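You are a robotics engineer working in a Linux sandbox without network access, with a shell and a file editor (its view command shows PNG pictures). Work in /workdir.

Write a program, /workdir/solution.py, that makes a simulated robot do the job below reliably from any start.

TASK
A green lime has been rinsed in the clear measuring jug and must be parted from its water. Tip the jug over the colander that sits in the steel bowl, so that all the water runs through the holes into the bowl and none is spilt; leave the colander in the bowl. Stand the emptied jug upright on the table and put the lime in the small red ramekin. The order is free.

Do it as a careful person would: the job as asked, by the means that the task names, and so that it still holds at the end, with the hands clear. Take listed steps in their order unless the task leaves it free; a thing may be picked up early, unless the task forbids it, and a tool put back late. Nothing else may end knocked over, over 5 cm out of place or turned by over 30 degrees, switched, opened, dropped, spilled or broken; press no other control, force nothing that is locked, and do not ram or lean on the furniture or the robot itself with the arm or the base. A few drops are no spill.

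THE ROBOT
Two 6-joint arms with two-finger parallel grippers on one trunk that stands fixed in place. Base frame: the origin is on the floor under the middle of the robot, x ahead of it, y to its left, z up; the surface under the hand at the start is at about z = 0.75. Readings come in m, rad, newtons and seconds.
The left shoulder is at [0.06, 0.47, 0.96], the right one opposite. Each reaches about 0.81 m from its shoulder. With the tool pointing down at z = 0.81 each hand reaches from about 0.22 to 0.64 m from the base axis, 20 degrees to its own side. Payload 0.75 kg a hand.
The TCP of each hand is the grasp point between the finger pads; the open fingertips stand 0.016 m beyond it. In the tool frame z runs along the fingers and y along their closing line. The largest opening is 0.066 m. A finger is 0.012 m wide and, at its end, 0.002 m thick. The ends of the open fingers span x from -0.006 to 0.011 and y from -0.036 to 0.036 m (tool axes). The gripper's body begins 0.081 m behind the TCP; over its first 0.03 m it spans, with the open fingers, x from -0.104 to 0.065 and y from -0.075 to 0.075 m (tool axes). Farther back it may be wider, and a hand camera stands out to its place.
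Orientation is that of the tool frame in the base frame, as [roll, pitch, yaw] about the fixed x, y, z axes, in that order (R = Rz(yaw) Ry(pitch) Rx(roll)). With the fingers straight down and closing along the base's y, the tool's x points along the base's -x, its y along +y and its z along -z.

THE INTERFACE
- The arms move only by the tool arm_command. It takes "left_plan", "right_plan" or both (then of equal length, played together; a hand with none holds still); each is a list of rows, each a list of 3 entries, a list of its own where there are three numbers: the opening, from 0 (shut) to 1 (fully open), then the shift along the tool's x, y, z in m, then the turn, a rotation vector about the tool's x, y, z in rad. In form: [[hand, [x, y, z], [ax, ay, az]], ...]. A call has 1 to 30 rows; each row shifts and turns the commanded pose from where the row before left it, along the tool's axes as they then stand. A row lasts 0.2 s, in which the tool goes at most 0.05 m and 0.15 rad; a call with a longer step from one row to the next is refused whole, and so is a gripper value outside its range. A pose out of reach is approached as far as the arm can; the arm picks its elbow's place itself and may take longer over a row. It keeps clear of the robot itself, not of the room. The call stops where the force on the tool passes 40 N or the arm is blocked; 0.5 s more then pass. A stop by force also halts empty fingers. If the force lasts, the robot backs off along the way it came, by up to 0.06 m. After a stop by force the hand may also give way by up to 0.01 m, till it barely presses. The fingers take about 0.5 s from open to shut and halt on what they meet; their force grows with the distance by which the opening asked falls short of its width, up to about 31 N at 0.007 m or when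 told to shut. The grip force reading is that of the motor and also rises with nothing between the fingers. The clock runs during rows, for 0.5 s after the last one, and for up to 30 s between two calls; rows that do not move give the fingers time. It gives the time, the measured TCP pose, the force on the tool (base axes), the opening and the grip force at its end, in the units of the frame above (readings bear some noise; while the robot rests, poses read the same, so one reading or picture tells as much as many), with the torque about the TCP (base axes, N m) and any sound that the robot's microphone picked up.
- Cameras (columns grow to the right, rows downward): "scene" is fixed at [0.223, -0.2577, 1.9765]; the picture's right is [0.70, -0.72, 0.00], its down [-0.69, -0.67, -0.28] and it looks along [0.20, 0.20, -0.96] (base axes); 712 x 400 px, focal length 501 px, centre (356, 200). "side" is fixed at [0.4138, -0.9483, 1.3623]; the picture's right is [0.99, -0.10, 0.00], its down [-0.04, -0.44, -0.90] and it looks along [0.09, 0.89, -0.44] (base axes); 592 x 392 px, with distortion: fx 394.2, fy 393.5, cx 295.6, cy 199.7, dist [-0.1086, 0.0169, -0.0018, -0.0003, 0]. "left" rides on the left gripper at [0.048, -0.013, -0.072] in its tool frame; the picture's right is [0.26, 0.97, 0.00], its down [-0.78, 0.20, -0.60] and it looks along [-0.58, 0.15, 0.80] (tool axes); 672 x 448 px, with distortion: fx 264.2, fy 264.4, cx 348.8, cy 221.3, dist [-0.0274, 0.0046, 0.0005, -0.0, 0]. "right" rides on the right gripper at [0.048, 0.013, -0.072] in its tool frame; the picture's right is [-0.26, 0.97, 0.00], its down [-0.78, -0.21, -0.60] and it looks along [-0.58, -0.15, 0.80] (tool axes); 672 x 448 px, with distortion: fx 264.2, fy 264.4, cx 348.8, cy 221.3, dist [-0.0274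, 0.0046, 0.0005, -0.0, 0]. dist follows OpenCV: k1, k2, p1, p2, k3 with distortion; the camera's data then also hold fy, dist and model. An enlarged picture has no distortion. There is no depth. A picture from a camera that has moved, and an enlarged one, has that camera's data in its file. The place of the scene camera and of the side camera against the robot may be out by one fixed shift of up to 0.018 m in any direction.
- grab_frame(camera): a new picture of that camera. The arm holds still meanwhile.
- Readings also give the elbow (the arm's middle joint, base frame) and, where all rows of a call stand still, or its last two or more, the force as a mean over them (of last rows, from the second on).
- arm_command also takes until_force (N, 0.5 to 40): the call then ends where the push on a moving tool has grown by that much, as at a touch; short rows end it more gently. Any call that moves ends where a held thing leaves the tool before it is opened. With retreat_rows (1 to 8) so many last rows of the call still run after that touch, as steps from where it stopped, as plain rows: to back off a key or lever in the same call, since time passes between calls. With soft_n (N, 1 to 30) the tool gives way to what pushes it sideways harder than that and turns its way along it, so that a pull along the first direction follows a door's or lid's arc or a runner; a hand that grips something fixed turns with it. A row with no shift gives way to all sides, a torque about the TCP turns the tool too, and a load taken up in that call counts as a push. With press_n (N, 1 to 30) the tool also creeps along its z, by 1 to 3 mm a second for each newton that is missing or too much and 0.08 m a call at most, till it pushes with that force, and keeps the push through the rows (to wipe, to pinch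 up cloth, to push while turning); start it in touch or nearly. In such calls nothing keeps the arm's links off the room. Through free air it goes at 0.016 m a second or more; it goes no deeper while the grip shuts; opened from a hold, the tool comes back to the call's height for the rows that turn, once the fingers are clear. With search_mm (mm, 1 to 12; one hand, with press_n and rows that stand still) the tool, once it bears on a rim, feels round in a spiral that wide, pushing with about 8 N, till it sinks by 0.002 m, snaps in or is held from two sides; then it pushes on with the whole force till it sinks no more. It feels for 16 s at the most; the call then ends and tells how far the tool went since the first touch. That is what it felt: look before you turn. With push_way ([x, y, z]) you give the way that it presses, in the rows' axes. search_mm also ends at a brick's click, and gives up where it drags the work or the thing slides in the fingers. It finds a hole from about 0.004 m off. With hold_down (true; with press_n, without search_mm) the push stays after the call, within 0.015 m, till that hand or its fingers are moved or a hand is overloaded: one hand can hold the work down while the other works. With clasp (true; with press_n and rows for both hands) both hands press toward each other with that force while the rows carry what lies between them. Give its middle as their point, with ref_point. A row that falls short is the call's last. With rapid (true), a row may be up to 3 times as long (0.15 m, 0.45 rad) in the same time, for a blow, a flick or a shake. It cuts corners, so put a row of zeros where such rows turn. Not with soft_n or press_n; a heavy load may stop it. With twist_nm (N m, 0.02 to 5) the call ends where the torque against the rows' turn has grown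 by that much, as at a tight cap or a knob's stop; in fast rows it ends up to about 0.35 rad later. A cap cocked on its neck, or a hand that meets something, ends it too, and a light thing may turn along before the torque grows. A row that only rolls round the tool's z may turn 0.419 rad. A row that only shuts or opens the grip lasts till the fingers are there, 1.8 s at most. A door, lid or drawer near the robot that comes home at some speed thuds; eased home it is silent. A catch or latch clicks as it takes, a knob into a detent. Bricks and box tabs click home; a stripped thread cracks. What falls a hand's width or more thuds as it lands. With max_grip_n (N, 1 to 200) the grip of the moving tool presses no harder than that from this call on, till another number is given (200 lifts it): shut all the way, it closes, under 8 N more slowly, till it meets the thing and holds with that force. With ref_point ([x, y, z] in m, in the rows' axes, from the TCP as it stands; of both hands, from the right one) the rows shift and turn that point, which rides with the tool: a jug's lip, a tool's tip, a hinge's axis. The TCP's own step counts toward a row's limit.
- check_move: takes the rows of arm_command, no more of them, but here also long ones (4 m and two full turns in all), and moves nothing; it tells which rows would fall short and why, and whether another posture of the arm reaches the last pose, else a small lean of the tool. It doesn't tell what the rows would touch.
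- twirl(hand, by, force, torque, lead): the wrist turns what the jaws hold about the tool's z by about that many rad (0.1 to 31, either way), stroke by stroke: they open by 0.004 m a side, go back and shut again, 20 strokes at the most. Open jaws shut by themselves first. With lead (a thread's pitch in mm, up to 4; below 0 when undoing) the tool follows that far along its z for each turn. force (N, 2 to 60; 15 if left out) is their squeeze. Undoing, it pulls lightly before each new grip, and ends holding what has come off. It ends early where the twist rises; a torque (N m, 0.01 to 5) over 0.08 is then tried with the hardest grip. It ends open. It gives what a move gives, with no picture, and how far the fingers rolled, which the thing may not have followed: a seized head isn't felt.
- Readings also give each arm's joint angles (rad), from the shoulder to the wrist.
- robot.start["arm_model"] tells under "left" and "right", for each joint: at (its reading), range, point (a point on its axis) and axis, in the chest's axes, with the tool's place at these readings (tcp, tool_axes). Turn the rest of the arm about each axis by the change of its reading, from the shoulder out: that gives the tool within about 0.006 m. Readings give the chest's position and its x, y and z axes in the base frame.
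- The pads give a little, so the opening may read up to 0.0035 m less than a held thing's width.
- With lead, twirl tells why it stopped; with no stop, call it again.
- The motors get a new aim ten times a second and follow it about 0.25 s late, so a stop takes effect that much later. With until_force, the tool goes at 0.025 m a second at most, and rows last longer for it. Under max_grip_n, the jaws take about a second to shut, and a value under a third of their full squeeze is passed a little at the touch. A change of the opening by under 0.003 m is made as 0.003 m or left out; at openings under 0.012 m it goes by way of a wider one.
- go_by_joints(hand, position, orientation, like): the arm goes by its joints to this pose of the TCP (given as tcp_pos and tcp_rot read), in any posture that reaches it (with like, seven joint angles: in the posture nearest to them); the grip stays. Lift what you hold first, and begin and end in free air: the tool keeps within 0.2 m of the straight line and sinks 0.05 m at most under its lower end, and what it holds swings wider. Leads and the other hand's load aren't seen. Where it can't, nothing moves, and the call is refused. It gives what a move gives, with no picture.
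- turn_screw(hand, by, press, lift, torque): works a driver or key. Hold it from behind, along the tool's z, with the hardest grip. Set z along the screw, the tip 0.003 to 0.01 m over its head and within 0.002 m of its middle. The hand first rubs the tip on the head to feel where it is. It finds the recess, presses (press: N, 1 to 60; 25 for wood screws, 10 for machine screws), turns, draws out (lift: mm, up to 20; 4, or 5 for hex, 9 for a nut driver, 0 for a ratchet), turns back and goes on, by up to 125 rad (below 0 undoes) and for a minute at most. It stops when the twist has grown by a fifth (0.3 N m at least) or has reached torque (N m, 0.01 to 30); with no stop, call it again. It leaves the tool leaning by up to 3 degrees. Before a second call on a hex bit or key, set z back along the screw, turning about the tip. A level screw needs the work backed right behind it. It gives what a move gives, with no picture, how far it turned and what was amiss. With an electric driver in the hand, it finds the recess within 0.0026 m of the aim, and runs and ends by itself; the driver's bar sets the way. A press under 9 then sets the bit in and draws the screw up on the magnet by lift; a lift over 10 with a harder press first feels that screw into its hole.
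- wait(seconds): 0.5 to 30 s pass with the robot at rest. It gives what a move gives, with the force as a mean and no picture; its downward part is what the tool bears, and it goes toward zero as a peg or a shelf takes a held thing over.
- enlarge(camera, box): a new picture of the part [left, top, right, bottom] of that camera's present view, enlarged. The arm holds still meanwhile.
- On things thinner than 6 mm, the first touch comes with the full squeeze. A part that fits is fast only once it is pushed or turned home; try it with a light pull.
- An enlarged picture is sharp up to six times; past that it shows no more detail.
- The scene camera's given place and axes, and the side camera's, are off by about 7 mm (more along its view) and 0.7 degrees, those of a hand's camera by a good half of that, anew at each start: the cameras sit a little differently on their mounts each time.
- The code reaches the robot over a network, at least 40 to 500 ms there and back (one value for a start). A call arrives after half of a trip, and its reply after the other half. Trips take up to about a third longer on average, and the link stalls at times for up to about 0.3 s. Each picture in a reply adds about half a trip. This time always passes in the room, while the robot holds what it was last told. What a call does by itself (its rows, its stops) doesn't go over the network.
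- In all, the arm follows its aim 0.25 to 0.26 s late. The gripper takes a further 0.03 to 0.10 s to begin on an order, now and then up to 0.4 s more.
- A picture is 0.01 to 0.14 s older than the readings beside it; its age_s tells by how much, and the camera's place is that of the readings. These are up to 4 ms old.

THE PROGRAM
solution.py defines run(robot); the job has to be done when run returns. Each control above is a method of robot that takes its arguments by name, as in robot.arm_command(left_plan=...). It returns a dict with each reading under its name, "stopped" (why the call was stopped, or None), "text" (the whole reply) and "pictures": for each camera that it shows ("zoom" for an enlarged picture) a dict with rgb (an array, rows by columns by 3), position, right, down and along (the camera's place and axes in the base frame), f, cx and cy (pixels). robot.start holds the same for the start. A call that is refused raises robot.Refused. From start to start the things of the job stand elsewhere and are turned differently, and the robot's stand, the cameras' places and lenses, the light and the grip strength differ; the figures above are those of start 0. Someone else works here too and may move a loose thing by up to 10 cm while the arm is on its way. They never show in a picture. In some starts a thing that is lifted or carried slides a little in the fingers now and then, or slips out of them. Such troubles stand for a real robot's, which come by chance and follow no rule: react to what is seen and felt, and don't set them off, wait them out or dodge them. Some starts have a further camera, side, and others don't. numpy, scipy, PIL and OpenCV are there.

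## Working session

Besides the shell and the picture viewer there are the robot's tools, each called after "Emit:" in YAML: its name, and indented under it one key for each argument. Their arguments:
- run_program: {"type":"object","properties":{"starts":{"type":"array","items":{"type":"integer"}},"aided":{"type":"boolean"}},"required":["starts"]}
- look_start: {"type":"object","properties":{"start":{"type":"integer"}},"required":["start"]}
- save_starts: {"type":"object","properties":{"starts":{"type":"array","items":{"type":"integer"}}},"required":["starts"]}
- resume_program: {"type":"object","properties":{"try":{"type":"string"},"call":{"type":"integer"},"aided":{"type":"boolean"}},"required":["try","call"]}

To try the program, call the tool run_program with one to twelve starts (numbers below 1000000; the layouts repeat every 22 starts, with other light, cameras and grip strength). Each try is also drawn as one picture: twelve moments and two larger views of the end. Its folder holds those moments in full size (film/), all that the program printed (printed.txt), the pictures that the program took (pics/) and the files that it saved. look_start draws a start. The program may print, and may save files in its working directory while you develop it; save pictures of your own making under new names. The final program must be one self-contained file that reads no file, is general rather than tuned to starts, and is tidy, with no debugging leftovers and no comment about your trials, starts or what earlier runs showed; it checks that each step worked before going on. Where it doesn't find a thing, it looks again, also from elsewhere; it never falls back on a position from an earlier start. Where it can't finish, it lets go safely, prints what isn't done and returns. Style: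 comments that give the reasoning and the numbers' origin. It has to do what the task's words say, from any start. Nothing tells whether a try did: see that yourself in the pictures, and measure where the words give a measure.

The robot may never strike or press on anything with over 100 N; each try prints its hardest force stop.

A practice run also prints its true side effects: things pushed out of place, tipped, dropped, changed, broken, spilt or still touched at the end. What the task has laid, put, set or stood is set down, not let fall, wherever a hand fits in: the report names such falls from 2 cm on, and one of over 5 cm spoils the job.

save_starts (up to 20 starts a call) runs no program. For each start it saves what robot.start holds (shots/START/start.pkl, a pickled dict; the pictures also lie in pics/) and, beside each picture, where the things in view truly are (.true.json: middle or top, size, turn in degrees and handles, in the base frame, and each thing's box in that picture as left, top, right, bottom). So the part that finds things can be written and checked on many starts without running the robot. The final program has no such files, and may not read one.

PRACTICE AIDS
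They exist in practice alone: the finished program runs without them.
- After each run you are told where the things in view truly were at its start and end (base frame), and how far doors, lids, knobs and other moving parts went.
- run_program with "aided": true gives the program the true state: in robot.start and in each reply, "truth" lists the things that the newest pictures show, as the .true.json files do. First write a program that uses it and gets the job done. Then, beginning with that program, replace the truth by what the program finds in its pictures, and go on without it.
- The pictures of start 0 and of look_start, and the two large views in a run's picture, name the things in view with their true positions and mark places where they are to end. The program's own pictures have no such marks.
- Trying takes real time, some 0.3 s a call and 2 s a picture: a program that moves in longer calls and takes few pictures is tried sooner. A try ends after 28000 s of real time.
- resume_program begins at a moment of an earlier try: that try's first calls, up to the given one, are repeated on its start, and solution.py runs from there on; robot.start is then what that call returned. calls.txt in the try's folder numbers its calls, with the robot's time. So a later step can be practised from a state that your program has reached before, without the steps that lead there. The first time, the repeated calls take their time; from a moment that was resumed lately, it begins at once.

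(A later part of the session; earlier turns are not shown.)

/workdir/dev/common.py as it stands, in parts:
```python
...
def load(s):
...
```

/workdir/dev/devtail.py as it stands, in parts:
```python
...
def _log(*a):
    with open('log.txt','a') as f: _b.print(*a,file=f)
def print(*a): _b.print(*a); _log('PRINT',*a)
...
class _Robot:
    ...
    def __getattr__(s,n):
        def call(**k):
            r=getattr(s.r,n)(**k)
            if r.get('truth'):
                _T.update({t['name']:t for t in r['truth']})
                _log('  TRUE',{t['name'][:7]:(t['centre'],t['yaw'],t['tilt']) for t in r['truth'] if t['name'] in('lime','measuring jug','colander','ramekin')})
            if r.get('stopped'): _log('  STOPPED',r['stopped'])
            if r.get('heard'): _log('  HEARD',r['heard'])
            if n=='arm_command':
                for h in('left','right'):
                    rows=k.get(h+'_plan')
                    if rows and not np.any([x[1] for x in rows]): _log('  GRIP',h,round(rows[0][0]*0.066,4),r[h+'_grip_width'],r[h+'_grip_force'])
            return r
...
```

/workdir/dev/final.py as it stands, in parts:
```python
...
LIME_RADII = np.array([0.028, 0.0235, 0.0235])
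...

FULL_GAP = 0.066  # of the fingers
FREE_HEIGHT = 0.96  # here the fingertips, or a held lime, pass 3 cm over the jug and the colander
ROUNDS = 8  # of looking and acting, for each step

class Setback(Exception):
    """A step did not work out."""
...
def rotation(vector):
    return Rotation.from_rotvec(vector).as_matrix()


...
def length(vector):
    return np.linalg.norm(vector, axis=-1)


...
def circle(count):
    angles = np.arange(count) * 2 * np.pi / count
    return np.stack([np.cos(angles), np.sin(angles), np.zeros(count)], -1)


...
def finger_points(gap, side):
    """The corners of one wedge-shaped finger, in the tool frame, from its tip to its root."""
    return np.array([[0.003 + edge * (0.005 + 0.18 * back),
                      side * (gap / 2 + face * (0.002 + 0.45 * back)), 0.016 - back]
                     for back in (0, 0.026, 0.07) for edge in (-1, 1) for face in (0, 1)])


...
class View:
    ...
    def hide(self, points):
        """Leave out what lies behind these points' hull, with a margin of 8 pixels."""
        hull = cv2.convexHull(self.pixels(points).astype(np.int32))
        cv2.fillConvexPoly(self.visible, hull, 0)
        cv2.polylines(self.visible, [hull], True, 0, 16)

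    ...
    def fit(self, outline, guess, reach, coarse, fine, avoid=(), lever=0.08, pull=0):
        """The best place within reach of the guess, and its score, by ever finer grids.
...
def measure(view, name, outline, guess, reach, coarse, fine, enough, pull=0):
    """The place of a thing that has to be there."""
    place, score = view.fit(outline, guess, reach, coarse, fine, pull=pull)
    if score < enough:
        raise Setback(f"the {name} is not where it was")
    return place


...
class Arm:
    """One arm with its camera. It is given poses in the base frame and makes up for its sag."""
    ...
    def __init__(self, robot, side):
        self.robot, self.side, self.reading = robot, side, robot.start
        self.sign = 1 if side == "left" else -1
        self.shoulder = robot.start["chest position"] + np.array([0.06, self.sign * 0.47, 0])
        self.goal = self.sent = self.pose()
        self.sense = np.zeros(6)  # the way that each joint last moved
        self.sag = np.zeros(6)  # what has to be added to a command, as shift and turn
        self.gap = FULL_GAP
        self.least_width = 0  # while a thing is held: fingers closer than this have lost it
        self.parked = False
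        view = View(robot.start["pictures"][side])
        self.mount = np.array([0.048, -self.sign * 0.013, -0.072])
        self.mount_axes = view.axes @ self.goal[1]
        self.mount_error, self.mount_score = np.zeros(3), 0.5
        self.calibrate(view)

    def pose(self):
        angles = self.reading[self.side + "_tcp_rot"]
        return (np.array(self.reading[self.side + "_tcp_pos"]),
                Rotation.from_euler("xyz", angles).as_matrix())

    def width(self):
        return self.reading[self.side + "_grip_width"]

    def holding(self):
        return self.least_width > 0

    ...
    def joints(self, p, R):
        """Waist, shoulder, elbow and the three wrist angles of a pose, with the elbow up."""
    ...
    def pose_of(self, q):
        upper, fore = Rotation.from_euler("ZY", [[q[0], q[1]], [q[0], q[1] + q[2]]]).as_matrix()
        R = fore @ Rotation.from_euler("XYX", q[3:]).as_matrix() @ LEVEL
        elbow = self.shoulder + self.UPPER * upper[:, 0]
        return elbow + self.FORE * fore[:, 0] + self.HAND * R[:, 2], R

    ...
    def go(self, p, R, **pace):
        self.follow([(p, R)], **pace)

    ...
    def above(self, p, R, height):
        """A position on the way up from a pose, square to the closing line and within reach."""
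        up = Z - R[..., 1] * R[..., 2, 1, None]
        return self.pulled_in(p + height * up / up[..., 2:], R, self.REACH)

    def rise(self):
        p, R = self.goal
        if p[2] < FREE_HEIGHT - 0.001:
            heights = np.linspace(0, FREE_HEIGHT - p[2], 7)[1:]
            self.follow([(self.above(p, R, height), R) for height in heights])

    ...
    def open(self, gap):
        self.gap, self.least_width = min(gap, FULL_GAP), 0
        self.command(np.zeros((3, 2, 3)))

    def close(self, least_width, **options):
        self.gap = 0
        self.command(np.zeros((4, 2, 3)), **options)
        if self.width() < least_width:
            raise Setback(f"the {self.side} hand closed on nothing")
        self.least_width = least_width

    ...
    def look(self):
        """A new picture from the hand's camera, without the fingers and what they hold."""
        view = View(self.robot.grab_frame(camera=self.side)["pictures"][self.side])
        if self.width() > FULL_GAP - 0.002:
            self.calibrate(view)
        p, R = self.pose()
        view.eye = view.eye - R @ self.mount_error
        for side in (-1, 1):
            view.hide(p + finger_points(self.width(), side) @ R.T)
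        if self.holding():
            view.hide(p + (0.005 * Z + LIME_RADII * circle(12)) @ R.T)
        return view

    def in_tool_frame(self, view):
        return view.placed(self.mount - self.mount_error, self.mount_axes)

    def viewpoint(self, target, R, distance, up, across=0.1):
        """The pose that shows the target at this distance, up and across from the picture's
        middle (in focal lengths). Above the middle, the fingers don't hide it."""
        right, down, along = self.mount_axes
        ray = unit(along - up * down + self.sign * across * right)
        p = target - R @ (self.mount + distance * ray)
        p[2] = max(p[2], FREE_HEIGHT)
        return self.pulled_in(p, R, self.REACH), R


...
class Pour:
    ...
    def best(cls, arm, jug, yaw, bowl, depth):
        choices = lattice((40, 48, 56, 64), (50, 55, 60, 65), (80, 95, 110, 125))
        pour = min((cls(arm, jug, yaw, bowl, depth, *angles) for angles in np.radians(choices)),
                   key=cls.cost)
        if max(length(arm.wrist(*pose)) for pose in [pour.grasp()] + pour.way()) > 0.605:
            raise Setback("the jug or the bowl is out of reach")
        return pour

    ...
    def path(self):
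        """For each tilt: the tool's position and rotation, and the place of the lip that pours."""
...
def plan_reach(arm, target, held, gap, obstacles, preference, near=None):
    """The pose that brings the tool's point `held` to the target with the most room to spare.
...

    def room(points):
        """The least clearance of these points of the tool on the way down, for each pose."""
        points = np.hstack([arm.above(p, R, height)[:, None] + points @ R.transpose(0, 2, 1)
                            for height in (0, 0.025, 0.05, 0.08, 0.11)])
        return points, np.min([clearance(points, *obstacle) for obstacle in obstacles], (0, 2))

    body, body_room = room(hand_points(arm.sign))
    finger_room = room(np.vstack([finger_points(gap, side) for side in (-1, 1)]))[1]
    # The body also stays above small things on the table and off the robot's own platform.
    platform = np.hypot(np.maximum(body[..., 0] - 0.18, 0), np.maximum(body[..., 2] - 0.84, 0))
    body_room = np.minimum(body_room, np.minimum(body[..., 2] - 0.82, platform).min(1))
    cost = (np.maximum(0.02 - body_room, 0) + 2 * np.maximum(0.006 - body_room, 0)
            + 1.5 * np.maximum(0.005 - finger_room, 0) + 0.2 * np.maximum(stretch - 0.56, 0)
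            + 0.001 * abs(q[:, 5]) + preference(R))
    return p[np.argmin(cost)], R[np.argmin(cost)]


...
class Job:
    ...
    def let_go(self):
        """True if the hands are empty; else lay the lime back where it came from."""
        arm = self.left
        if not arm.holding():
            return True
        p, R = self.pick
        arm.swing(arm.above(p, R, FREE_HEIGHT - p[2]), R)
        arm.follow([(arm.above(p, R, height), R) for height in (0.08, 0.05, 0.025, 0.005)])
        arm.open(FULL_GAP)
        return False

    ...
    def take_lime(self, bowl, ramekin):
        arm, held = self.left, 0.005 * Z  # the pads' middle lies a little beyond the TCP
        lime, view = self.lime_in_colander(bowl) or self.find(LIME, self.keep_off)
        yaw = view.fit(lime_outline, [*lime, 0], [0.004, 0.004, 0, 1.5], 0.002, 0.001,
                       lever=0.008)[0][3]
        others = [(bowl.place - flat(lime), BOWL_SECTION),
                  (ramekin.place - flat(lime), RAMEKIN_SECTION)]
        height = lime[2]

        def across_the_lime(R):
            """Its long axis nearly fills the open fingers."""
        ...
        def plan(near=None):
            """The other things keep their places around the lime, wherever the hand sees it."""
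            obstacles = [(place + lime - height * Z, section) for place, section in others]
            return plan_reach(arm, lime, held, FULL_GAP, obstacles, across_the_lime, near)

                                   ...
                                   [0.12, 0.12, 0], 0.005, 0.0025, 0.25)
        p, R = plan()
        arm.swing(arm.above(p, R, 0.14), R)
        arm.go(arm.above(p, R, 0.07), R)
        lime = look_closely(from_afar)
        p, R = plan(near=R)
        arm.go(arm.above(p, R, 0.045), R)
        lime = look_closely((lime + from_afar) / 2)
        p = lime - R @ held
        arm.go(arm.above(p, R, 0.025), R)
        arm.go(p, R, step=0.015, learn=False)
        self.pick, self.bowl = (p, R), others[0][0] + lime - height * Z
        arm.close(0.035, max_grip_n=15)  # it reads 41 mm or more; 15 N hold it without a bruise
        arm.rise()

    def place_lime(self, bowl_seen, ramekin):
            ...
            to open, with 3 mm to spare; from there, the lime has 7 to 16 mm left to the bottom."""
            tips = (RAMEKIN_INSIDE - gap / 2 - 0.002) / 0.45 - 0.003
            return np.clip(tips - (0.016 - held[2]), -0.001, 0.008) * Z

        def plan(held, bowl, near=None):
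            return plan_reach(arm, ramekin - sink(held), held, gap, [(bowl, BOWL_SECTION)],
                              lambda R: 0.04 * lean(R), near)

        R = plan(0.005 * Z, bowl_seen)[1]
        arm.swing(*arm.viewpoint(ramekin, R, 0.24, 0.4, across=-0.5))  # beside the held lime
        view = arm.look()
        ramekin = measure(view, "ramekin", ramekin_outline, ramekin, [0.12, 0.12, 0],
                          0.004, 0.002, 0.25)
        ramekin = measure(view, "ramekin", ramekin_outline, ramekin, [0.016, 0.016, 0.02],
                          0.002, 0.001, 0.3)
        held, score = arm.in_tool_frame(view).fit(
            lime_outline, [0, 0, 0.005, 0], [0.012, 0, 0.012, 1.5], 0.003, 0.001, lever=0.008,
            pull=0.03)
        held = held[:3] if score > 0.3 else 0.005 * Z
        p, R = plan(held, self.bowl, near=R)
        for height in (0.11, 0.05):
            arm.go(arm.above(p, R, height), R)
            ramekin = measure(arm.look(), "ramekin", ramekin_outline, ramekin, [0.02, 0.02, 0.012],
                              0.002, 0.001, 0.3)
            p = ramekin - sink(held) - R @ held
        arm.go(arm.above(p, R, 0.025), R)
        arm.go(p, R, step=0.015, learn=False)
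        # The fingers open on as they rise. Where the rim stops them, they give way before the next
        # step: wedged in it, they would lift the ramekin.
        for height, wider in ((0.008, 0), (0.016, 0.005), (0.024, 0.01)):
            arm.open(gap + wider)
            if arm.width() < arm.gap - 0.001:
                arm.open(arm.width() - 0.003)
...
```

View /tmp/m.png

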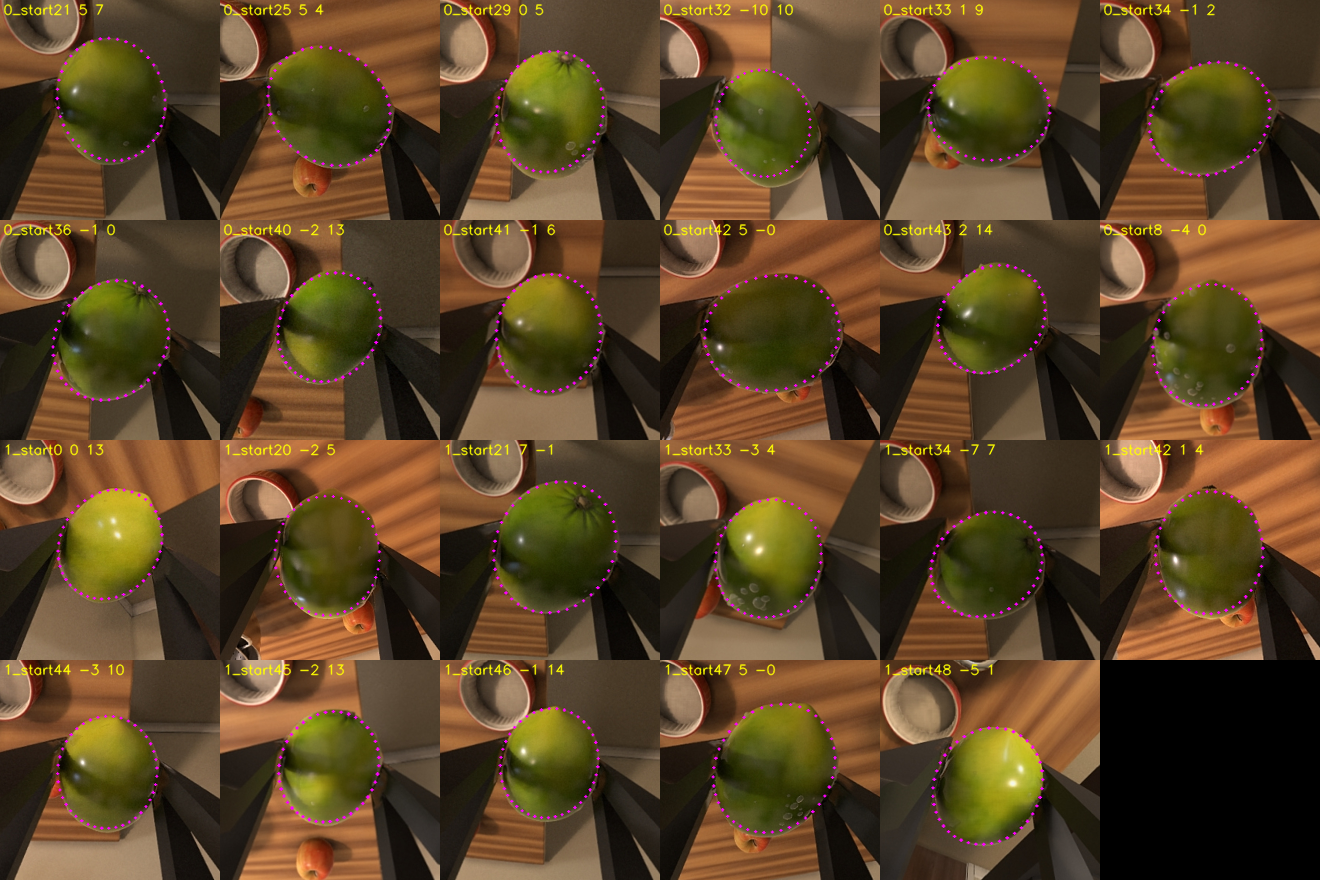

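```bash
cd /workdir; cp dev/final.py dev/final_021.py; python - <<'E'
s=open('dev/final.py').read()
def rep(a,b):
    global s
    assert s.count(a)==1,(s.count(a),a)
    s=s.replace(a,b)
rep('''FULL_GAP = 0.066  # of the fingers
''','''FULL_GAP = 0.066  # of the fingers
PADS = np.array([0.001, 0, 0.004])  # where a lime sits best between them, in the tool frame
''')
rep('''            self.goal = self.sent = self.pose()
        if self.holding() and''','''            self.goal = self.sent = self.pose()
        elif "out of reach" in self.reading["text"]:  # the command ends where the arm could get to
            p, R = self.pose()
            self.sent = p + self.sag[:3], rotation(self.sag[3:]) @ R
        if self.holding() and''')
rep('''        if self.width() < least_width:
            raise''','''        if self.width() < least_width:
            self.open(FULL_GAP)
            raise''')
rep("view.hide(p + (0.005 * Z + LIME_RADII * circle(12)) @ R.T)","view.hide(p + (PADS + LIME_RADII * circle(12)) @ R.T)")
rep('''    def viewpoint(self''','''    def held_lime(self, view):
        """The middle of the held lime in the tool frame; on the pads unless it is seen elsewhere."""
        place, score = self.in_tool_frame(view).fit(
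            lime_outline, [*PADS, 0], [0.018, 0, 0.018, 1.5], 0.003, 0.001, lever=0.008, pull=0.015)
        return place[:3] if score > 0.2 else PADS

    def viewpoint(self''')
rep('''    finger_room = room(np.vstack([finger_points(gap, side) for side in (-1, 1)]))[1]
    # The body also stays above small things on the table and off the robot's own platform.
    platform = np.hypot(np.maximum(body[..., 0] - 0.18, 0), np.maximum(body[..., 2] - 0.84, 0))
    body_room = np.minimum(body_room, np.minimum(body[..., 2] - 0.82, platform).min(1))
    cost = (np.maximum(0.02 - body_room, 0) + 2 * np.maximum(0.006 - body_room, 0)
''','''    fingers, finger_room = room(np.vstack([finger_points(gap, side) for side in (-1, 1)]))
    body_room = np.minimum(body_room, body[..., 2].min(1) - 0.82)  # above small things on the table
    # The robot keeps off its own platform, which ends at x = 0.18 and z = 0.835.
    refused = (np.hstack([body, fingers])[..., ::2] < [0.19, 0.845]).all(2).any(1)
    cost = (refused + np.maximum(0.02 - body_room, 0) + 2 * np.maximum(0.006 - body_room, 0)
''')
rep('''        arm, held = self.left, 0.005 * Z  # the pads' middle lies a little beyond the TCP
''','''        arm = self.left
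''')
rep("plan_reach(arm, lime, held, FULL_GAP,","plan_reach(arm, lime, PADS, FULL_GAP,")
rep('''        p = lime - R @ held
        arm.go(arm.above(p, R, 0.025), R)
        arm.go(p, R, step=0.015, learn=False)
        self.pick, self.bowl = (p, R), others[0][0] + lime - height * Z
        arm.close(0.035, max_grip_n=15)  # it reads 41 mm or more; 15 N hold it without a bruise
        arm.rise()
''','''        self.bowl = others[0][0] + lime - height * Z
        self.grip_lime(lime - R @ PADS, R)
        arm.rise()

    def grip_lime(self, p, R):
        """Friction may stop the hand short, and the lime may roll as the fingers close. Held by
        the pads' edge it would work loose, so the hand then moves by the error and grips anew."""
        arm = self.left
        arm.go(arm.above(p, R, 0.025), R)
        for _ in range(3):
            arm.go(p, R, step=0.015, learn=False)
            self.pick = p, R
            arm.close(0.03, max_grip_n=15)  # it reads 40 mm or more; 15 N hold it without a bruise
            error = arm.held_lime(arm.look()) - PADS
            if length(error) < 0.009:  # the pads are 12 to 17 mm wide and end 12 mm further on
                return
            arm.open(FULL_GAP)
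            p = p + R @ error
        raise Setback("the lime does not sit on the pads")
''')
rep("R = plan(0.005 * Z, bowl_seen)[1]","R = plan(PADS, bowl_seen)[1]")
rep('''        held, score = arm.in_tool_frame(view).fit(
            lime_outline, [0, 0, 0.005, 0], [0.012, 0, 0.012, 1.5], 0.003, 0.001, lever=0.008,
            pull=0.03)
        held = held[:3] if score > 0.3 else 0.005 * Z
        p, R = plan(held, self.bowl, near=R)
        for height in (0.11, 0.05):
            arm.go(arm.above(p, R, height), R)
            ramekin = measure(arm.look(), "ramekin", ramekin_outline, ramekin, [0.02, 0.02, 0.012],
                              0.002, 0.001, 0.3)
''','''        p, R = plan(arm.held_lime(view), self.bowl, near=R)
        for height in (0.11, 0.05):
            arm.go(arm.above(p, R, height), R)
            view = arm.look()
            ramekin = measure(view, "ramekin", ramekin_outline, ramekin, [0.02, 0.02, 0.012],
                              0.002, 0.001, 0.3)
            held = arm.held_lime(view)  # it may slide on the way
''')
open('dev/final.py','w').write(s)
t=open('dev/devtail.py').read()
if 'out of reach' not in t:
    t=t.replace("""            if r.get('heard')""","""            for _k in r:
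                if 'out of reach' in _k: _log('  SHORT',_k[:5],r[_k])
            if r.get('heard')""")
open('dev/devtail.py','w').write(t)
E
cat > dev/drop.py <<'E'

# dev only: drop the lime once on the way, to practise picking it from the table
_D=[0]; _sw=Arm.swing
def _swing(self,p,R,step=0.045):
    if self.side=='left' and self.holding() and not _D[0]:
        _D[0]=1; part=0.55+0.45*np.random.default_rng(int(abs(p[0])*1e6)).random()
        a,b=self.joints(*self.goal),self.joints(p,R); _sw(self,*self.pose_of(a+(b-a)*part))
        _log('DROP at',self.pose()[0]); self.open(FULL_GAP); self.robot.wait(seconds=1); raise Setback('dropped on purpose')
    _sw(self,p,R,step)
Arm.swing=_swing
E
cat dev/lg.py; cat dev/final.py dev/devtail.py dev/drop.py > solution.py
cat > /tmp/t.py <<'E'
import sys; sys.path.insert(0,'/workdir/dev')
from fits import *
import json
from PIL import Image
from scipy.spatial.transform import Rotation
import glob
f=sorted(glob.glob('/workdir/runs/023_start25/pics/*left.png'))[-1]
j=json.load(open(f[:-3]+'json')); print(j)
E
python /tmp/t.py
```

```text
import sys,re
# compact log: run, from, to pattern
f=f'/workdir/runs/{sys.argv[1]}/log.txt'; keys=sys.argv[2].split(',') if len(sys.argv)>2 else ['measuri','lime']
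t0=float(sys.argv[3]) if len(sys.argv)>3 else 0; t1=float(sys.argv[4]) if len(sys.argv)>4 else 1e9
t=0;last=None
for l in open(f):
    l=l.rstrip()
    m=re.match(r't=([\d.]+)',l)
    if m: t=float(m.group(1))
    if l.startswith('  TRUE'):
        d=eval(l[7:]); d={k:v for k,v in d.items() if k in keys}
        if d==last: continue
        last=d; l='     T '+' '.join(f'{k[:3]}{v[0]} y{v[1]:.0f} t{v[2]}' for k,v in d.items())
    if 'calibrate' in l or 'spot<find bowl' in l or 'spot<find ram' in l: continue
    l=re.sub(r' +',' ',l); l=re.sub(r' [\d.]+s$','',l)
    if t0<=t<=t1: print(l[:190])
{'position': [0.3748, -0.0045, 0.9943], 'right': [0.9393, 0.1771, 0.2938], 'down': [-0.2009, -0.4102, 0.8896], 'along': [0.2781, -0.8946, -0.3497], 'f': 264.2, 'cx': 348.8, 'cy': 221.3, 'fy': 264.4, 'dist': [-0.0274, 0.0046, 0.0005, -0.0, 0], 'model': 'radial', 'age_s': 0.039}
```

Emit:
run_program:
  starts: [25,47,49,50,51,52,53,54,55,56,57,58]
  aided: true

```text
start 25: the program ran to its end; ended at 209 s after 131 calls; force stops 0; side effects: none; picture: runs/026_start25/film.png
truly, at the start (base frame, m): measuring jug middle [0.38, -0.327, 0.822], turned 90.0 degrees; steel mixing bowl middle [0.42, -0.062, 0.812], turned 90.0 degrees; side table top top [0.52, 0.03, 0.75], turned 90.0 degrees; lime middle [0.38, -0.342, 0.777], turned 90.0 degrees; ramekin middle [0.345, 0.181, 0.773], turned -146.0 degrees; colander middle [0.42, -0.062, 0.824], turned 90.0 degrees
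truly, at the end (base frame, m): measuring jug middle [0.402, -0.327, 0.822], turned 64.0 degrees; steel mixing bowl middle [0.42, -0.062, 0.812], turned 90.0 degrees; side table top top [0.52, 0.03, 0.75], turned 90.0 degrees; lime middle [0.343, 0.172, 0.779], turned -30.0 degrees; ramekin middle [0.343, 0.181, 0.773], turned -144.0 degrees
Setback: dropped on purpose.
Done.

start 47: the program ran to its end; ended at 253 s after 170 calls; force stops 0; side effects: mixing bowl was pushed out of place; picture: runs/026_start47/film.png
truly, at the start (base frame, m): measuring jug middle [0.38, -0.327, 0.822], turned 90.0 degrees; steel mixing bowl middle [0.42, -0.062, 0.812], turned 90.0 degrees; side table top top [0.52, 0.03, 0.75], turned 90.0 degrees; lime middle [0.38, -0.342, 0.777], turned 90.0 degrees; ramekin middle [0.345, 0.181, 0.773], turned -146.0 degrees; colander middle [0.42, -0.062, 0.824], turned 90.0 degrees
truly, at the end (base frame, m): measuring jug middle [0.388, -0.363, 0.822], turned 80.0 degrees; steel mixing bowl middle [0.406, -0.137, 0.812], turned 89.0 degrees; side table top top [0.52, 0.03, 0.75], turned 90.0 degrees; lime middle [0.338, 0.183, 0.78], turned -49.0 degrees; ramekin middle [0.344, 0.177, 0.773], turned -147.0 degrees
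Setback: dropped on purpose.
Setback: the lime is not where it was.
Setback: the lime is not where it was.
Done.

start 49: the program ran to its end; ended at 367 s after 210 calls; force stops 0; side effects: lime on the floor; picture: runs/026_start49/film.png
truly, at the start (base frame, m): measuring jug middle [0.467, -0.235, 0.822], turned 90.0 degrees; steel mixing bowl middle [0.507, 0.03, 0.812], turned 90.0 degrees; side table top top [0.47, 0.03, 0.75], turned 90.0 degrees; lime middle [0.467, -0.25, 0.777], turned 90.0 degrees; ramekin middle [0.473, 0.385, 0.773], turned 25.0 degrees; colander middle [0.507, 0.03, 0.824], turned 90.0 degrees
truly, at the end (base frame, m): measuring jug middle [0.469, -0.223, 0.822], turned 109.0 degrees; steel mixing bowl middle [0.507, 0.03, 0.812], turned 90.0 degrees; side table top top [0.47, 0.03, 0.75], turned 90.0 degrees; lime middle [0.473, 1.418, 0.023], turned 118.0 degrees; ramekin middle [0.473, 0.385, 0.773], turned 25.0 degrees
Setback: dropped on purpose.
Setback: the lime is nowhere to be seen.
Setback: the lime is nowhere to be seen.
Setback: the lime is nowhere to be seen.
Setback: the lime is nowhere to be seen.
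Setback: the lime is nowhere to be seen.
Setback: the lime is nowhere to be seen.
Setback: the lime is nowhere to be seen.
Not done: putting the lime in the ramekin.

start 50: the program ran to its end; ended at 185 s after 148 calls; force stops 0; side effects: none; picture: runs/026_start50/film.png
truly, at the start (base frame, m): measuring jug middle [0.482, -0.185, 0.822], turned 90.0 degrees; steel mixing bowl middle [0.522, 0.08, 0.812], turned 90.0 degrees; side table top top [0.47, 0.08, 0.75], turned 90.0 degrees; lime middle [0.482, -0.2, 0.777], turned 90.0 degrees; ramekin middle [0.47, 0.429, 0.773], turned -99.0 degrees; colander middle [0.522, 0.08, 0.824], turned 90.0 degrees
truly, at the end (base frame, m): measuring jug middle [0.47, -0.145, 0.822], turned 123.0 degrees; steel mixing bowl middle [0.522, 0.08, 0.812], turned 90.0 degrees; side table top top [0.47, 0.08, 0.75], turned 90.0 degrees; lime middle [0.471, 0.423, 0.779], turned 154.0 degrees; ramekin middle [0.47, 0.429, 0.773], turned -99.0 degrees
Setback: the jug has slid too far down the fingers.
Setback: dropped on purpose.
Done.

start 51: the program ran to its end; ended at 315 s after 210 calls; force stops 0; side effects: lime on the floor; picture: runs/026_start51/film.png
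truly, at the start (base frame, m): measuring jug middle [0.38, -0.11, 0.822], turned 90.0 degrees; steel mixing bowl middle [0.42, 0.155, 0.812], turned 90.0 degrees; side table top top [0.52, 0.03, 0.75], turned 90.0 degrees; lime middle [0.38, -0.125, 0.777], turned 90.0 degrees; ramekin middle [0.481, 0.408, 0.773], turned -165.0 degrees; colander middle [0.42, 0.155, 0.824], turned 90.0 degrees
truly, at the end (base frame, m): measuring jug middle [0.374, -0.103, 0.822], turned 91.0 degrees; steel mixing bowl middle [0.42, 0.155, 0.812], turned 90.0 degrees; side table top top [0.52, 0.03, 0.75], turned 90.0 degrees; lime middle [0.298, 0.962, 0.023], turned 59.0 degrees; ramekin middle [0.481, 0.408, 0.773], turned -165.0 degrees
Setback: dropped on purpose.
Setback: the lime is nowhere to be seen.
Setback: the lime is nowhere to be seen.
Setback: the lime is nowhere to be seen.
Setback: the lime is nowhere to be seen.
Setback: the lime is nowhere to be seen.
Setback: the lime is nowhere to be seen.
Setback: the lime is nowhere to be seen.
Not done: putting the lime in the ramekin.

start 52: the program ran to its end; ended at 168 s after 123 calls; force stops 0; side effects: none; picture: runs/026_start52/film.png
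truly, at the start (base frame, m): measuring jug middle [0.43, -0.252, 0.822], turned 90.0 degrees; steel mixing bowl middle [0.47, 0.013, 0.812], turned 90.0 degrees; lime middle [0.43, -0.267, 0.777], turned 90.0 degrees; ramekin middle [0.315, 0.249, 0.773], turned -92.0 degrees; colander middle [0.47, 0.013, 0.824], turned 90.0 degrees
truly, at the end (base frame, m): measuring jug middle [0.436, -0.253, 0.822], turned 86.0 degrees; steel mixing bowl middle [0.47, 0.012, 0.812], turned 90.0 degrees; side table top top [0.57, 0.08, 0.75], turned 90.0 degrees; lime middle [0.306, 0.258, 0.779], turned 165.0 degrees; ramekin middle [0.314, 0.25, 0.773], turned -92.0 degrees
Setback: dropped on purpose.
Done.

start 53: the program ran to its end; ended at 368 s after 224 calls; force stops 0; side effects: lime is still touched; picture: runs/026_start53/film.png
truly, at the start (base frame, m): measuring jug middle [0.38, -0.116, 0.822], turned 90.0 degrees; steel mixing bowl middle [0.42, 0.149, 0.812], turned 90.0 degrees; side table top top [0.52, 0.03, 0.75], turned 90.0 degrees; lime middle [0.38, -0.131, 0.777], turned 90.0 degrees; ramekin middle [0.437, 0.379, 0.773], turned 24.0 degrees; colander middle [0.42, 0.149, 0.824], turned 90.0 degrees
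truly, at the end (base frame, m): measuring jug middle [0.38, -0.11, 0.822], turned 88.0 degrees; steel mixing bowl middle [0.42, 0.149, 0.812], turned 90.0 degrees; side table top top [0.52, 0.03, 0.75], turned 90.0 degrees; lime middle [0.197, 0.395, 0.772], turned 89.0 degrees; ramekin middle [0.437, 0.379, 0.773], turned 24.0 degrees
Setback: dropped on purpose.
Setback: the left hand closed on nothing.
Setback: the left hand closed on nothing.
Setback: the left hand closed on nothing.
Setback: the left hand closed on nothing.
Setback: the left hand closed on nothing.
Setback: the left hand closed on nothing.
Setback: the left hand closed on nothing.
Not done: putting the lime in the ramekin.

start 54: the program ran to its end; ended at 218 s after 144 calls; force stops 4, the hardest at 40 N; side effects: none; picture: runs/026_start54/film.png
truly, at the start (base frame, m): measuring jug middle [0.431, -0.285, 0.822], turned 90.0 degrees; steel mixing bowl middle [0.471, -0.02, 0.812], turned 90.0 degrees; side table top top [0.67, -0.02, 0.75], turned 90.0 degrees; lime middle [0.431, -0.3, 0.777], turned 90.0 degrees; ramekin middle [0.491, 0.294, 0.773], turned -54.0 degrees; colander middle [0.471, -0.02, 0.824], turned 90.0 degrees
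truly, at the end (base frame, m): measuring jug middle [0.433, -0.245, 0.822], turned 108.0 degrees; steel mixing bowl middle [0.471, -0.02, 0.812], turned 90.0 degrees; side table top top [0.67, -0.02, 0.75], turned 90.0 degrees; lime middle [0.494, 0.289, 0.782], turned 110.0 degrees; ramekin middle [0.491, 0.294, 0.773], turned -54.0 degrees
Setback: the right arm is blocked.
Setback: dropped on purpose.
Done.

start 55: the program ran to its end; ended at 388 s after 215 calls; force stops 0; side effects: lime on the floor; picture: runs/026_start55/film.png
truly, at the start (base frame, m): measuring jug middle [0.541, -0.185, 0.822], turned 90.0 degrees; steel mixing bowl middle [0.581, 0.08, 0.812], turned 90.0 degrees; side table top top [0.52, 0.08, 0.75], turned 90.0 degrees; lime middle [0.541, -0.2, 0.777], turned 90.0 degrees; ramekin middle [0.606, 0.326, 0.773], turned 148.0 degrees
truly, at the end (base frame, m): measuring jug middle [0.544, -0.202, 0.822], turned 71.0 degrees; steel mixing bowl middle [0.581, 0.08, 0.812], turned 90.0 degrees; side table top top [0.52, 0.08, 0.75], turned 90.0 degrees; ramekin middle [0.606, 0.326, 0.773], turned 148.0 degrees
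Setback: dropped on purpose.
Setback: the lime is nowhere to be seen.
Setback: the lime is nowhere to be seen.
Setback: the lime is nowhere to be seen.
Setback: the lime is nowhere to be seen.
Setback: the lime is nowhere to be seen.
Setback: the lime is nowhere to be seen.
Setback: the lime is nowhere to be seen.
Not done: putting the lime in the ramekin.

start 56: the program ran to its end; ended at 202 s after 123 calls; force stops 0; side effects: none; picture: runs/026_start56/film.png
truly, at the start (base frame, m): measuring jug middle [0.38, -0.325, 0.822], turned 90.0 degrees; steel mixing bowl middle [0.42, -0.06, 0.812], turned 90.0 degrees; side table top top [0.52, -0.02, 0.75], turned 90.0 degrees; lime middle [0.38, -0.34, 0.777], turned 90.0 degrees; ramekin middle [0.388, 0.352, 0.773], turned 150.0 degrees; colander middle [0.42, -0.06, 0.824], turned 90.0 degrees
truly, at the end (base frame, m): measuring jug middle [0.394, -0.325, 0.822], turned 92.0 degrees; steel mixing bowl middle [0.42, -0.06, 0.812], turned 90.0 degrees; side table top top [0.52, -0.02, 0.75], turned 90.0 degrees; lime middle [0.299, 0.307, 0.78], turned 134.0 degrees; ramekin middle [0.3, 0.308, 0.773], turned 149.0 degrees
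Setback: dropped on purpose.
Done.

start 57: the program ran to its end; ended at 172 s after 122 calls; force stops 0; side effects: none; picture: runs/026_start57/film.png
truly, at the start (base frame, m): measuring jug middle [0.43, -0.225, 0.822], turned 90.0 degrees; steel mixing bowl middle [0.47, 0.04, 0.812], turned 90.0 degrees; side table top top [0.57, -0.02, 0.75], turned 90.0 degrees; lime middle [0.43, -0.24, 0.777], turned 90.0 degrees; ramekin middle [0.332, 0.339, 0.773], turned 23.0 degrees; colander middle [0.47, 0.04, 0.824], turned 90.0 degrees
truly, at the end (base frame, m): measuring jug middle [0.429, -0.21, 0.822], turned 107.0 degrees; steel mixing bowl middle [0.47, 0.04, 0.812], turned 90.0 degrees; side table top top [0.57, -0.02, 0.75], turned 90.0 degrees; lime middle [0.331, 0.341, 0.781], turned 164.0 degrees; ramekin middle [0.332, 0.339, 0.773], turned 23.0 degrees
Setback: dropped on purpose.
Done.

start 58: the program ran to its end; ended at 338 s after 210 calls; force stops 0; side effects: lime on the floor; lime was dropped, not set down; picture: runs/026_start58/film.png
truly, at the start (base frame, m): measuring jug middle [0.366, -0.235, 0.822], turned 90.0 degrees; steel mixing bowl middle [0.406, 0.03, 0.812], turned 90.0 degrees; side table top top [0.57, 0.03, 0.75], turned 90.0 degrees; lime middle [0.366, -0.25, 0.777], turned 90.0 degrees; ramekin middle [0.306, 0.412, 0.773], turned 178.0 degrees; colander middle [0.406, 0.03, 0.824], turned 90.0 degrees
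truly, at the end (base frame, m): measuring jug middle [0.371, -0.227, 0.822], turned 96.0 degrees; steel mixing bowl middle [0.406, 0.03, 0.812], turned 90.0 degrees; side table top top [0.57, 0.03, 0.75], turned 90.0 degrees; lime middle [0.069, 1.084, 0.022], turned 6.0 degrees; ramekin middle [0.306, 0.412, 0.773], turned 178.0 degrees
Setback: dropped on purpose.
Setback: the lime is nowhere to be seen.
Setback: the lime is nowhere to be seen.
Setback: the lime is nowhere to be seen.
Setback: the lime is nowhere to be seen.
Setback: the lime is nowhere to be seen.
Setback: the lime is nowhere to be seen.
Setback: the lime is nowhere to be seen.
Not done: putting the lime in the ramekin.
```

```bash
cd /workdir; python dev/lg.py 026_start47 lime,colande 115 215 | cut -c1-200 | grep -v "spot<find\|lime_near" | head -90
```

```text
t=117.9 l _swing<park p=[0.2897 0.5185 1.1351] e=[ 0.3 1.5 -15.1] [1.7 0.9 0.1] sag=[0. 1. 2.] D=0.430 F=15 w=0.066
t=124.2 r _swing<find p=[ 0.2505 -0.3525 1.1215] e=[-0.5 2.5 -1.5] [ 0.3 -0. 0.2] sag=[-1. 2. -0.] D=0.424 F=13 w=0.0658
 T lim[0.447, 0.048, 0.774] y-111 t153 col[0.42, -0.062, 0.824] y90 t3
t=128.5 r _swing<find p=[ 0.2509 -0.0966 1.1177] e=[-0.9 -3.4 2.3] [ 0.9 -0.4 0.3] sag=[-1. -1. 1.] D=0.550 F=24 w=0.0658
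 T lim[0.447, 0.048, 0.774] y-111 t153
t=135.0 r _swing<park p=[ 0.288 -0.5202 1.1194] e=[2. 0.2 0.6] [-0.9 -0.1 -0. ] sag=[ 0. -1. 2.] D=0.430 F=15 w=0.0658
t=137.5 l _swing<find p=[0.2496 0.3518 1.1213] e=[ 0.4 -1.8 -1.3] [-0.1 -0. -0.3] sag=[ 1. -1. 1.] D=0.424 F=14 w=0.066
t=140.8 l _swing<park p=[0.2912 0.5201 1.1197] e=[-1.2 -0.1 0.3] [ 0.4 -0.6 -0. ] sag=[-0. -1. 1.] D=0.430 F=13 w=0.066
 FIT v48 take_lime<serve lime_outline [0.4255 0.0095 0.806 1.25 ] score 0.27 err [-22. -39. 32.]
 T lim[0.447, 0.048, 0.774] y-111 t153 col[0.42, -0.062, 0.824] y90 t3
t=145.1 l _swing<look_down p=[0.3367 0.0522 0.9997] e=[ 0.2 -0.9 7. ] [-1.8 -0. -0.1] sag=[-0. -2. 7.] D=0.527 F=21 w=0.066
 FIT v49 take_lime<serve lime_outline [0.4225 0.03 0.806 ] score 0.27 err [-25. -18. 32.]
 PLAN body 0.007 fingers -0.007 D 0.589 lean 7 roll -137 pref 0.003
t=151.3 l _swing<take_lime p=[0.4089 0.0453 0.9482] e=[0.2 2.5 1.9] [0.3 0.2 0.5] sag=[-0. 0. 8.] D=0.596 F=28 w=0.066
 T lim[0.446, 0.048, 0.774] y-111 t147 col[0.419, -0.061, 0.827] y85 t4
t=152.8 l take_lime<serve p=[0.4221 0.0339 0.885 ] e=[-1.5 -0.8 -4.9] [ 0.5 0.4 -0.2] sag=[-1. -0. 4.] D=0.596 F=7 w=0.066
 FIT v50 look_closely<take_lime lime_outline [0.4225 0.0225 0.8105 1.25 ] score 0.09 err [-24. -26. 37.]
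PRINT Setback: the lime is not where it was.
 T lim[0.432, 0.069, 0.772] y-110 t111 col[0.416, -0.054, 0.824] y88 t1
t=155.3 l park<clear p=[0.4067 0.0495 0.9503] e=[0.3 1. 9.7] [-0.8 -0.8 -0.3] sag=[-1. 1. 12.] D=0.596 F=8 w=0.066
 T lim[0.432, 0.069, 0.772] y-110 t111
t=163.8 l _swing<park p=[0.2892 0.5203 1.1322] e=[ 0.8 -0.3 -12.2] [1.4 0.3 0. ] sag=[-1. 0. 2.] D=0.430 F=15 w=0.066
t=170.1 r _swing<find p=[ 0.2507 -0.3531 1.1223] e=[-0.7 3.1 -2.3] [0. 0.5 0.1] sag=[-0. 2. 0.] D=0.424 F=13 w=0.0658
 T lim[0.432, 0.069, 0.772] y-110 t111 col[0.416, -0.054, 0.824] y88 t1
t=174.4 r _swing<find p=[ 0.2511 -0.0973 1.1178] e=[-1.1 -2.7 2.2] [ 0.8 -0.1 -0.3] sag=[-1. -0. 2.] D=0.550 F=23 w=0.0658
 T lim[0.432, 0.069, 0.772] y-110 t111
t=180.6 r _swing<park p=[ 0.2892 -0.5206 1.1209] e=[ 0.8 0.6 -0.9] [-0.8 0. -0.1] sag=[-0. 0. 1.] D=0.430 F=13 w=0.0658
t=183.1 l _swing<find p=[0.2495 0.3515 1.1214] e=[ 0.5 -1.5 -1.4] [ 0. 0.5 -0. ] sag=[-0. -1. 1.] D=0.424 F=13 w=0.066
t=186.2 l _swing<park p=[0.2914 0.5186 1.1203] e=[-1.4 1.4 -0.3] [ 0.4 -0.5 0.1] sag=[-1. 0. 1.] D=0.430 F=8 w=0.066
 FIT v61 take_lime<serve lime_outline [ 0.4145 0.0325 0.797 -1.75 ] score 0.35 err [-18. -37. 25.]
 T lim[0.432, 0.069, 0.772] y-110 t111 col[0.416, -0.054, 0.824] y88 t1
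t=190.3 l _swing<look_down p=[0.3233 0.0779 0.9997] e=[ 1.1 -2.6 7. ] [-1.7 0. -0.1] sag=[-0. -2. 7.] D=0.504 F=18 w=0.066
 FIT v62 take_lime<serve lime_outline [0.4105 0.0525 0.797 ] score 0.43 err [-22. -16. 25.]
 PLAN body 0.004 fingers -0.028 D 0.592 lean 14 roll -122 pref 0.003
t=196.2 l _swing<take_lime p=[0.4066 0.073 0.9394] e=[-0.2 2.5 1.7] [ 0.1 -0.1 0.5] sag=[-1. 0. 8.] D=0.596 F=4 w=0.066
 T lim[0.432, 0.069, 0.772] y-110 t111 col[0.409, -0.064, 0.832] y81 t14
t=197.7 l take_lime<serve p=[0.4214 0.0671 0.8799] e=[-8.4 -8.1 -8.8] [-0.3 1.5 -1.8] sag=[-7. -6. 1.] D=0.596 F=19 w=0.0658
 FIT v63 look_closely<take_lime lime_outline [ 0.4105 0.0495 0.797 -1.75 ] score 0.04 err [-22. -20. 25.]
PRINT Setback: the lime is not where it was.
 T lim[0.432, 0.069, 0.772] y-110 t111 col[0.409, -0.078, 0.824] y87 t1
t=200.1 l park<clear p=[0.3971 0.0729 0.9488] e=[ 6.5 8.3 11.2] [ 0.2 -1.2 1.2] sag=[-2. 0. 10.] D=0.596 F=24 w=0.066
 T lim[0.432, 0.069, 0.772] y-110 t111
t=208.2 l _swing<park p=[0.2875 0.5199 1.1307] e=[ 2.5 0.1 -10.7] [ 1.4 -0.1 0.2] sag=[-0. 0. 1.] D=0.430 F=14 w=0.066
 FIT v69 take_lime<serve lime_outline [0.4355 0.074 0.776 1.375 ] score 0.34 err [4. 5. 4.]
 T lim[0.432, 0.069, 0.772] y-110 t111 col[0.409, -0.078, 0.824] y87 t1
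t=214.8 l _swing<look_down p=[0.3654 0.0921 1.0134] e=[-1.2 -1.9 6.5] [-1.3 -0.2 -0.2] sag=[-1. -1. 7.] D=0.552 F=23 w=0.066
 FIT v70 take_lime<serve lime_outline [0.42 0.047 0.776] score 0.61 err [-12. -22. 4.]
 PLAN body 0.002 fingers -0.007 D 0.507 lean 21 roll 65 pref 0.004
```

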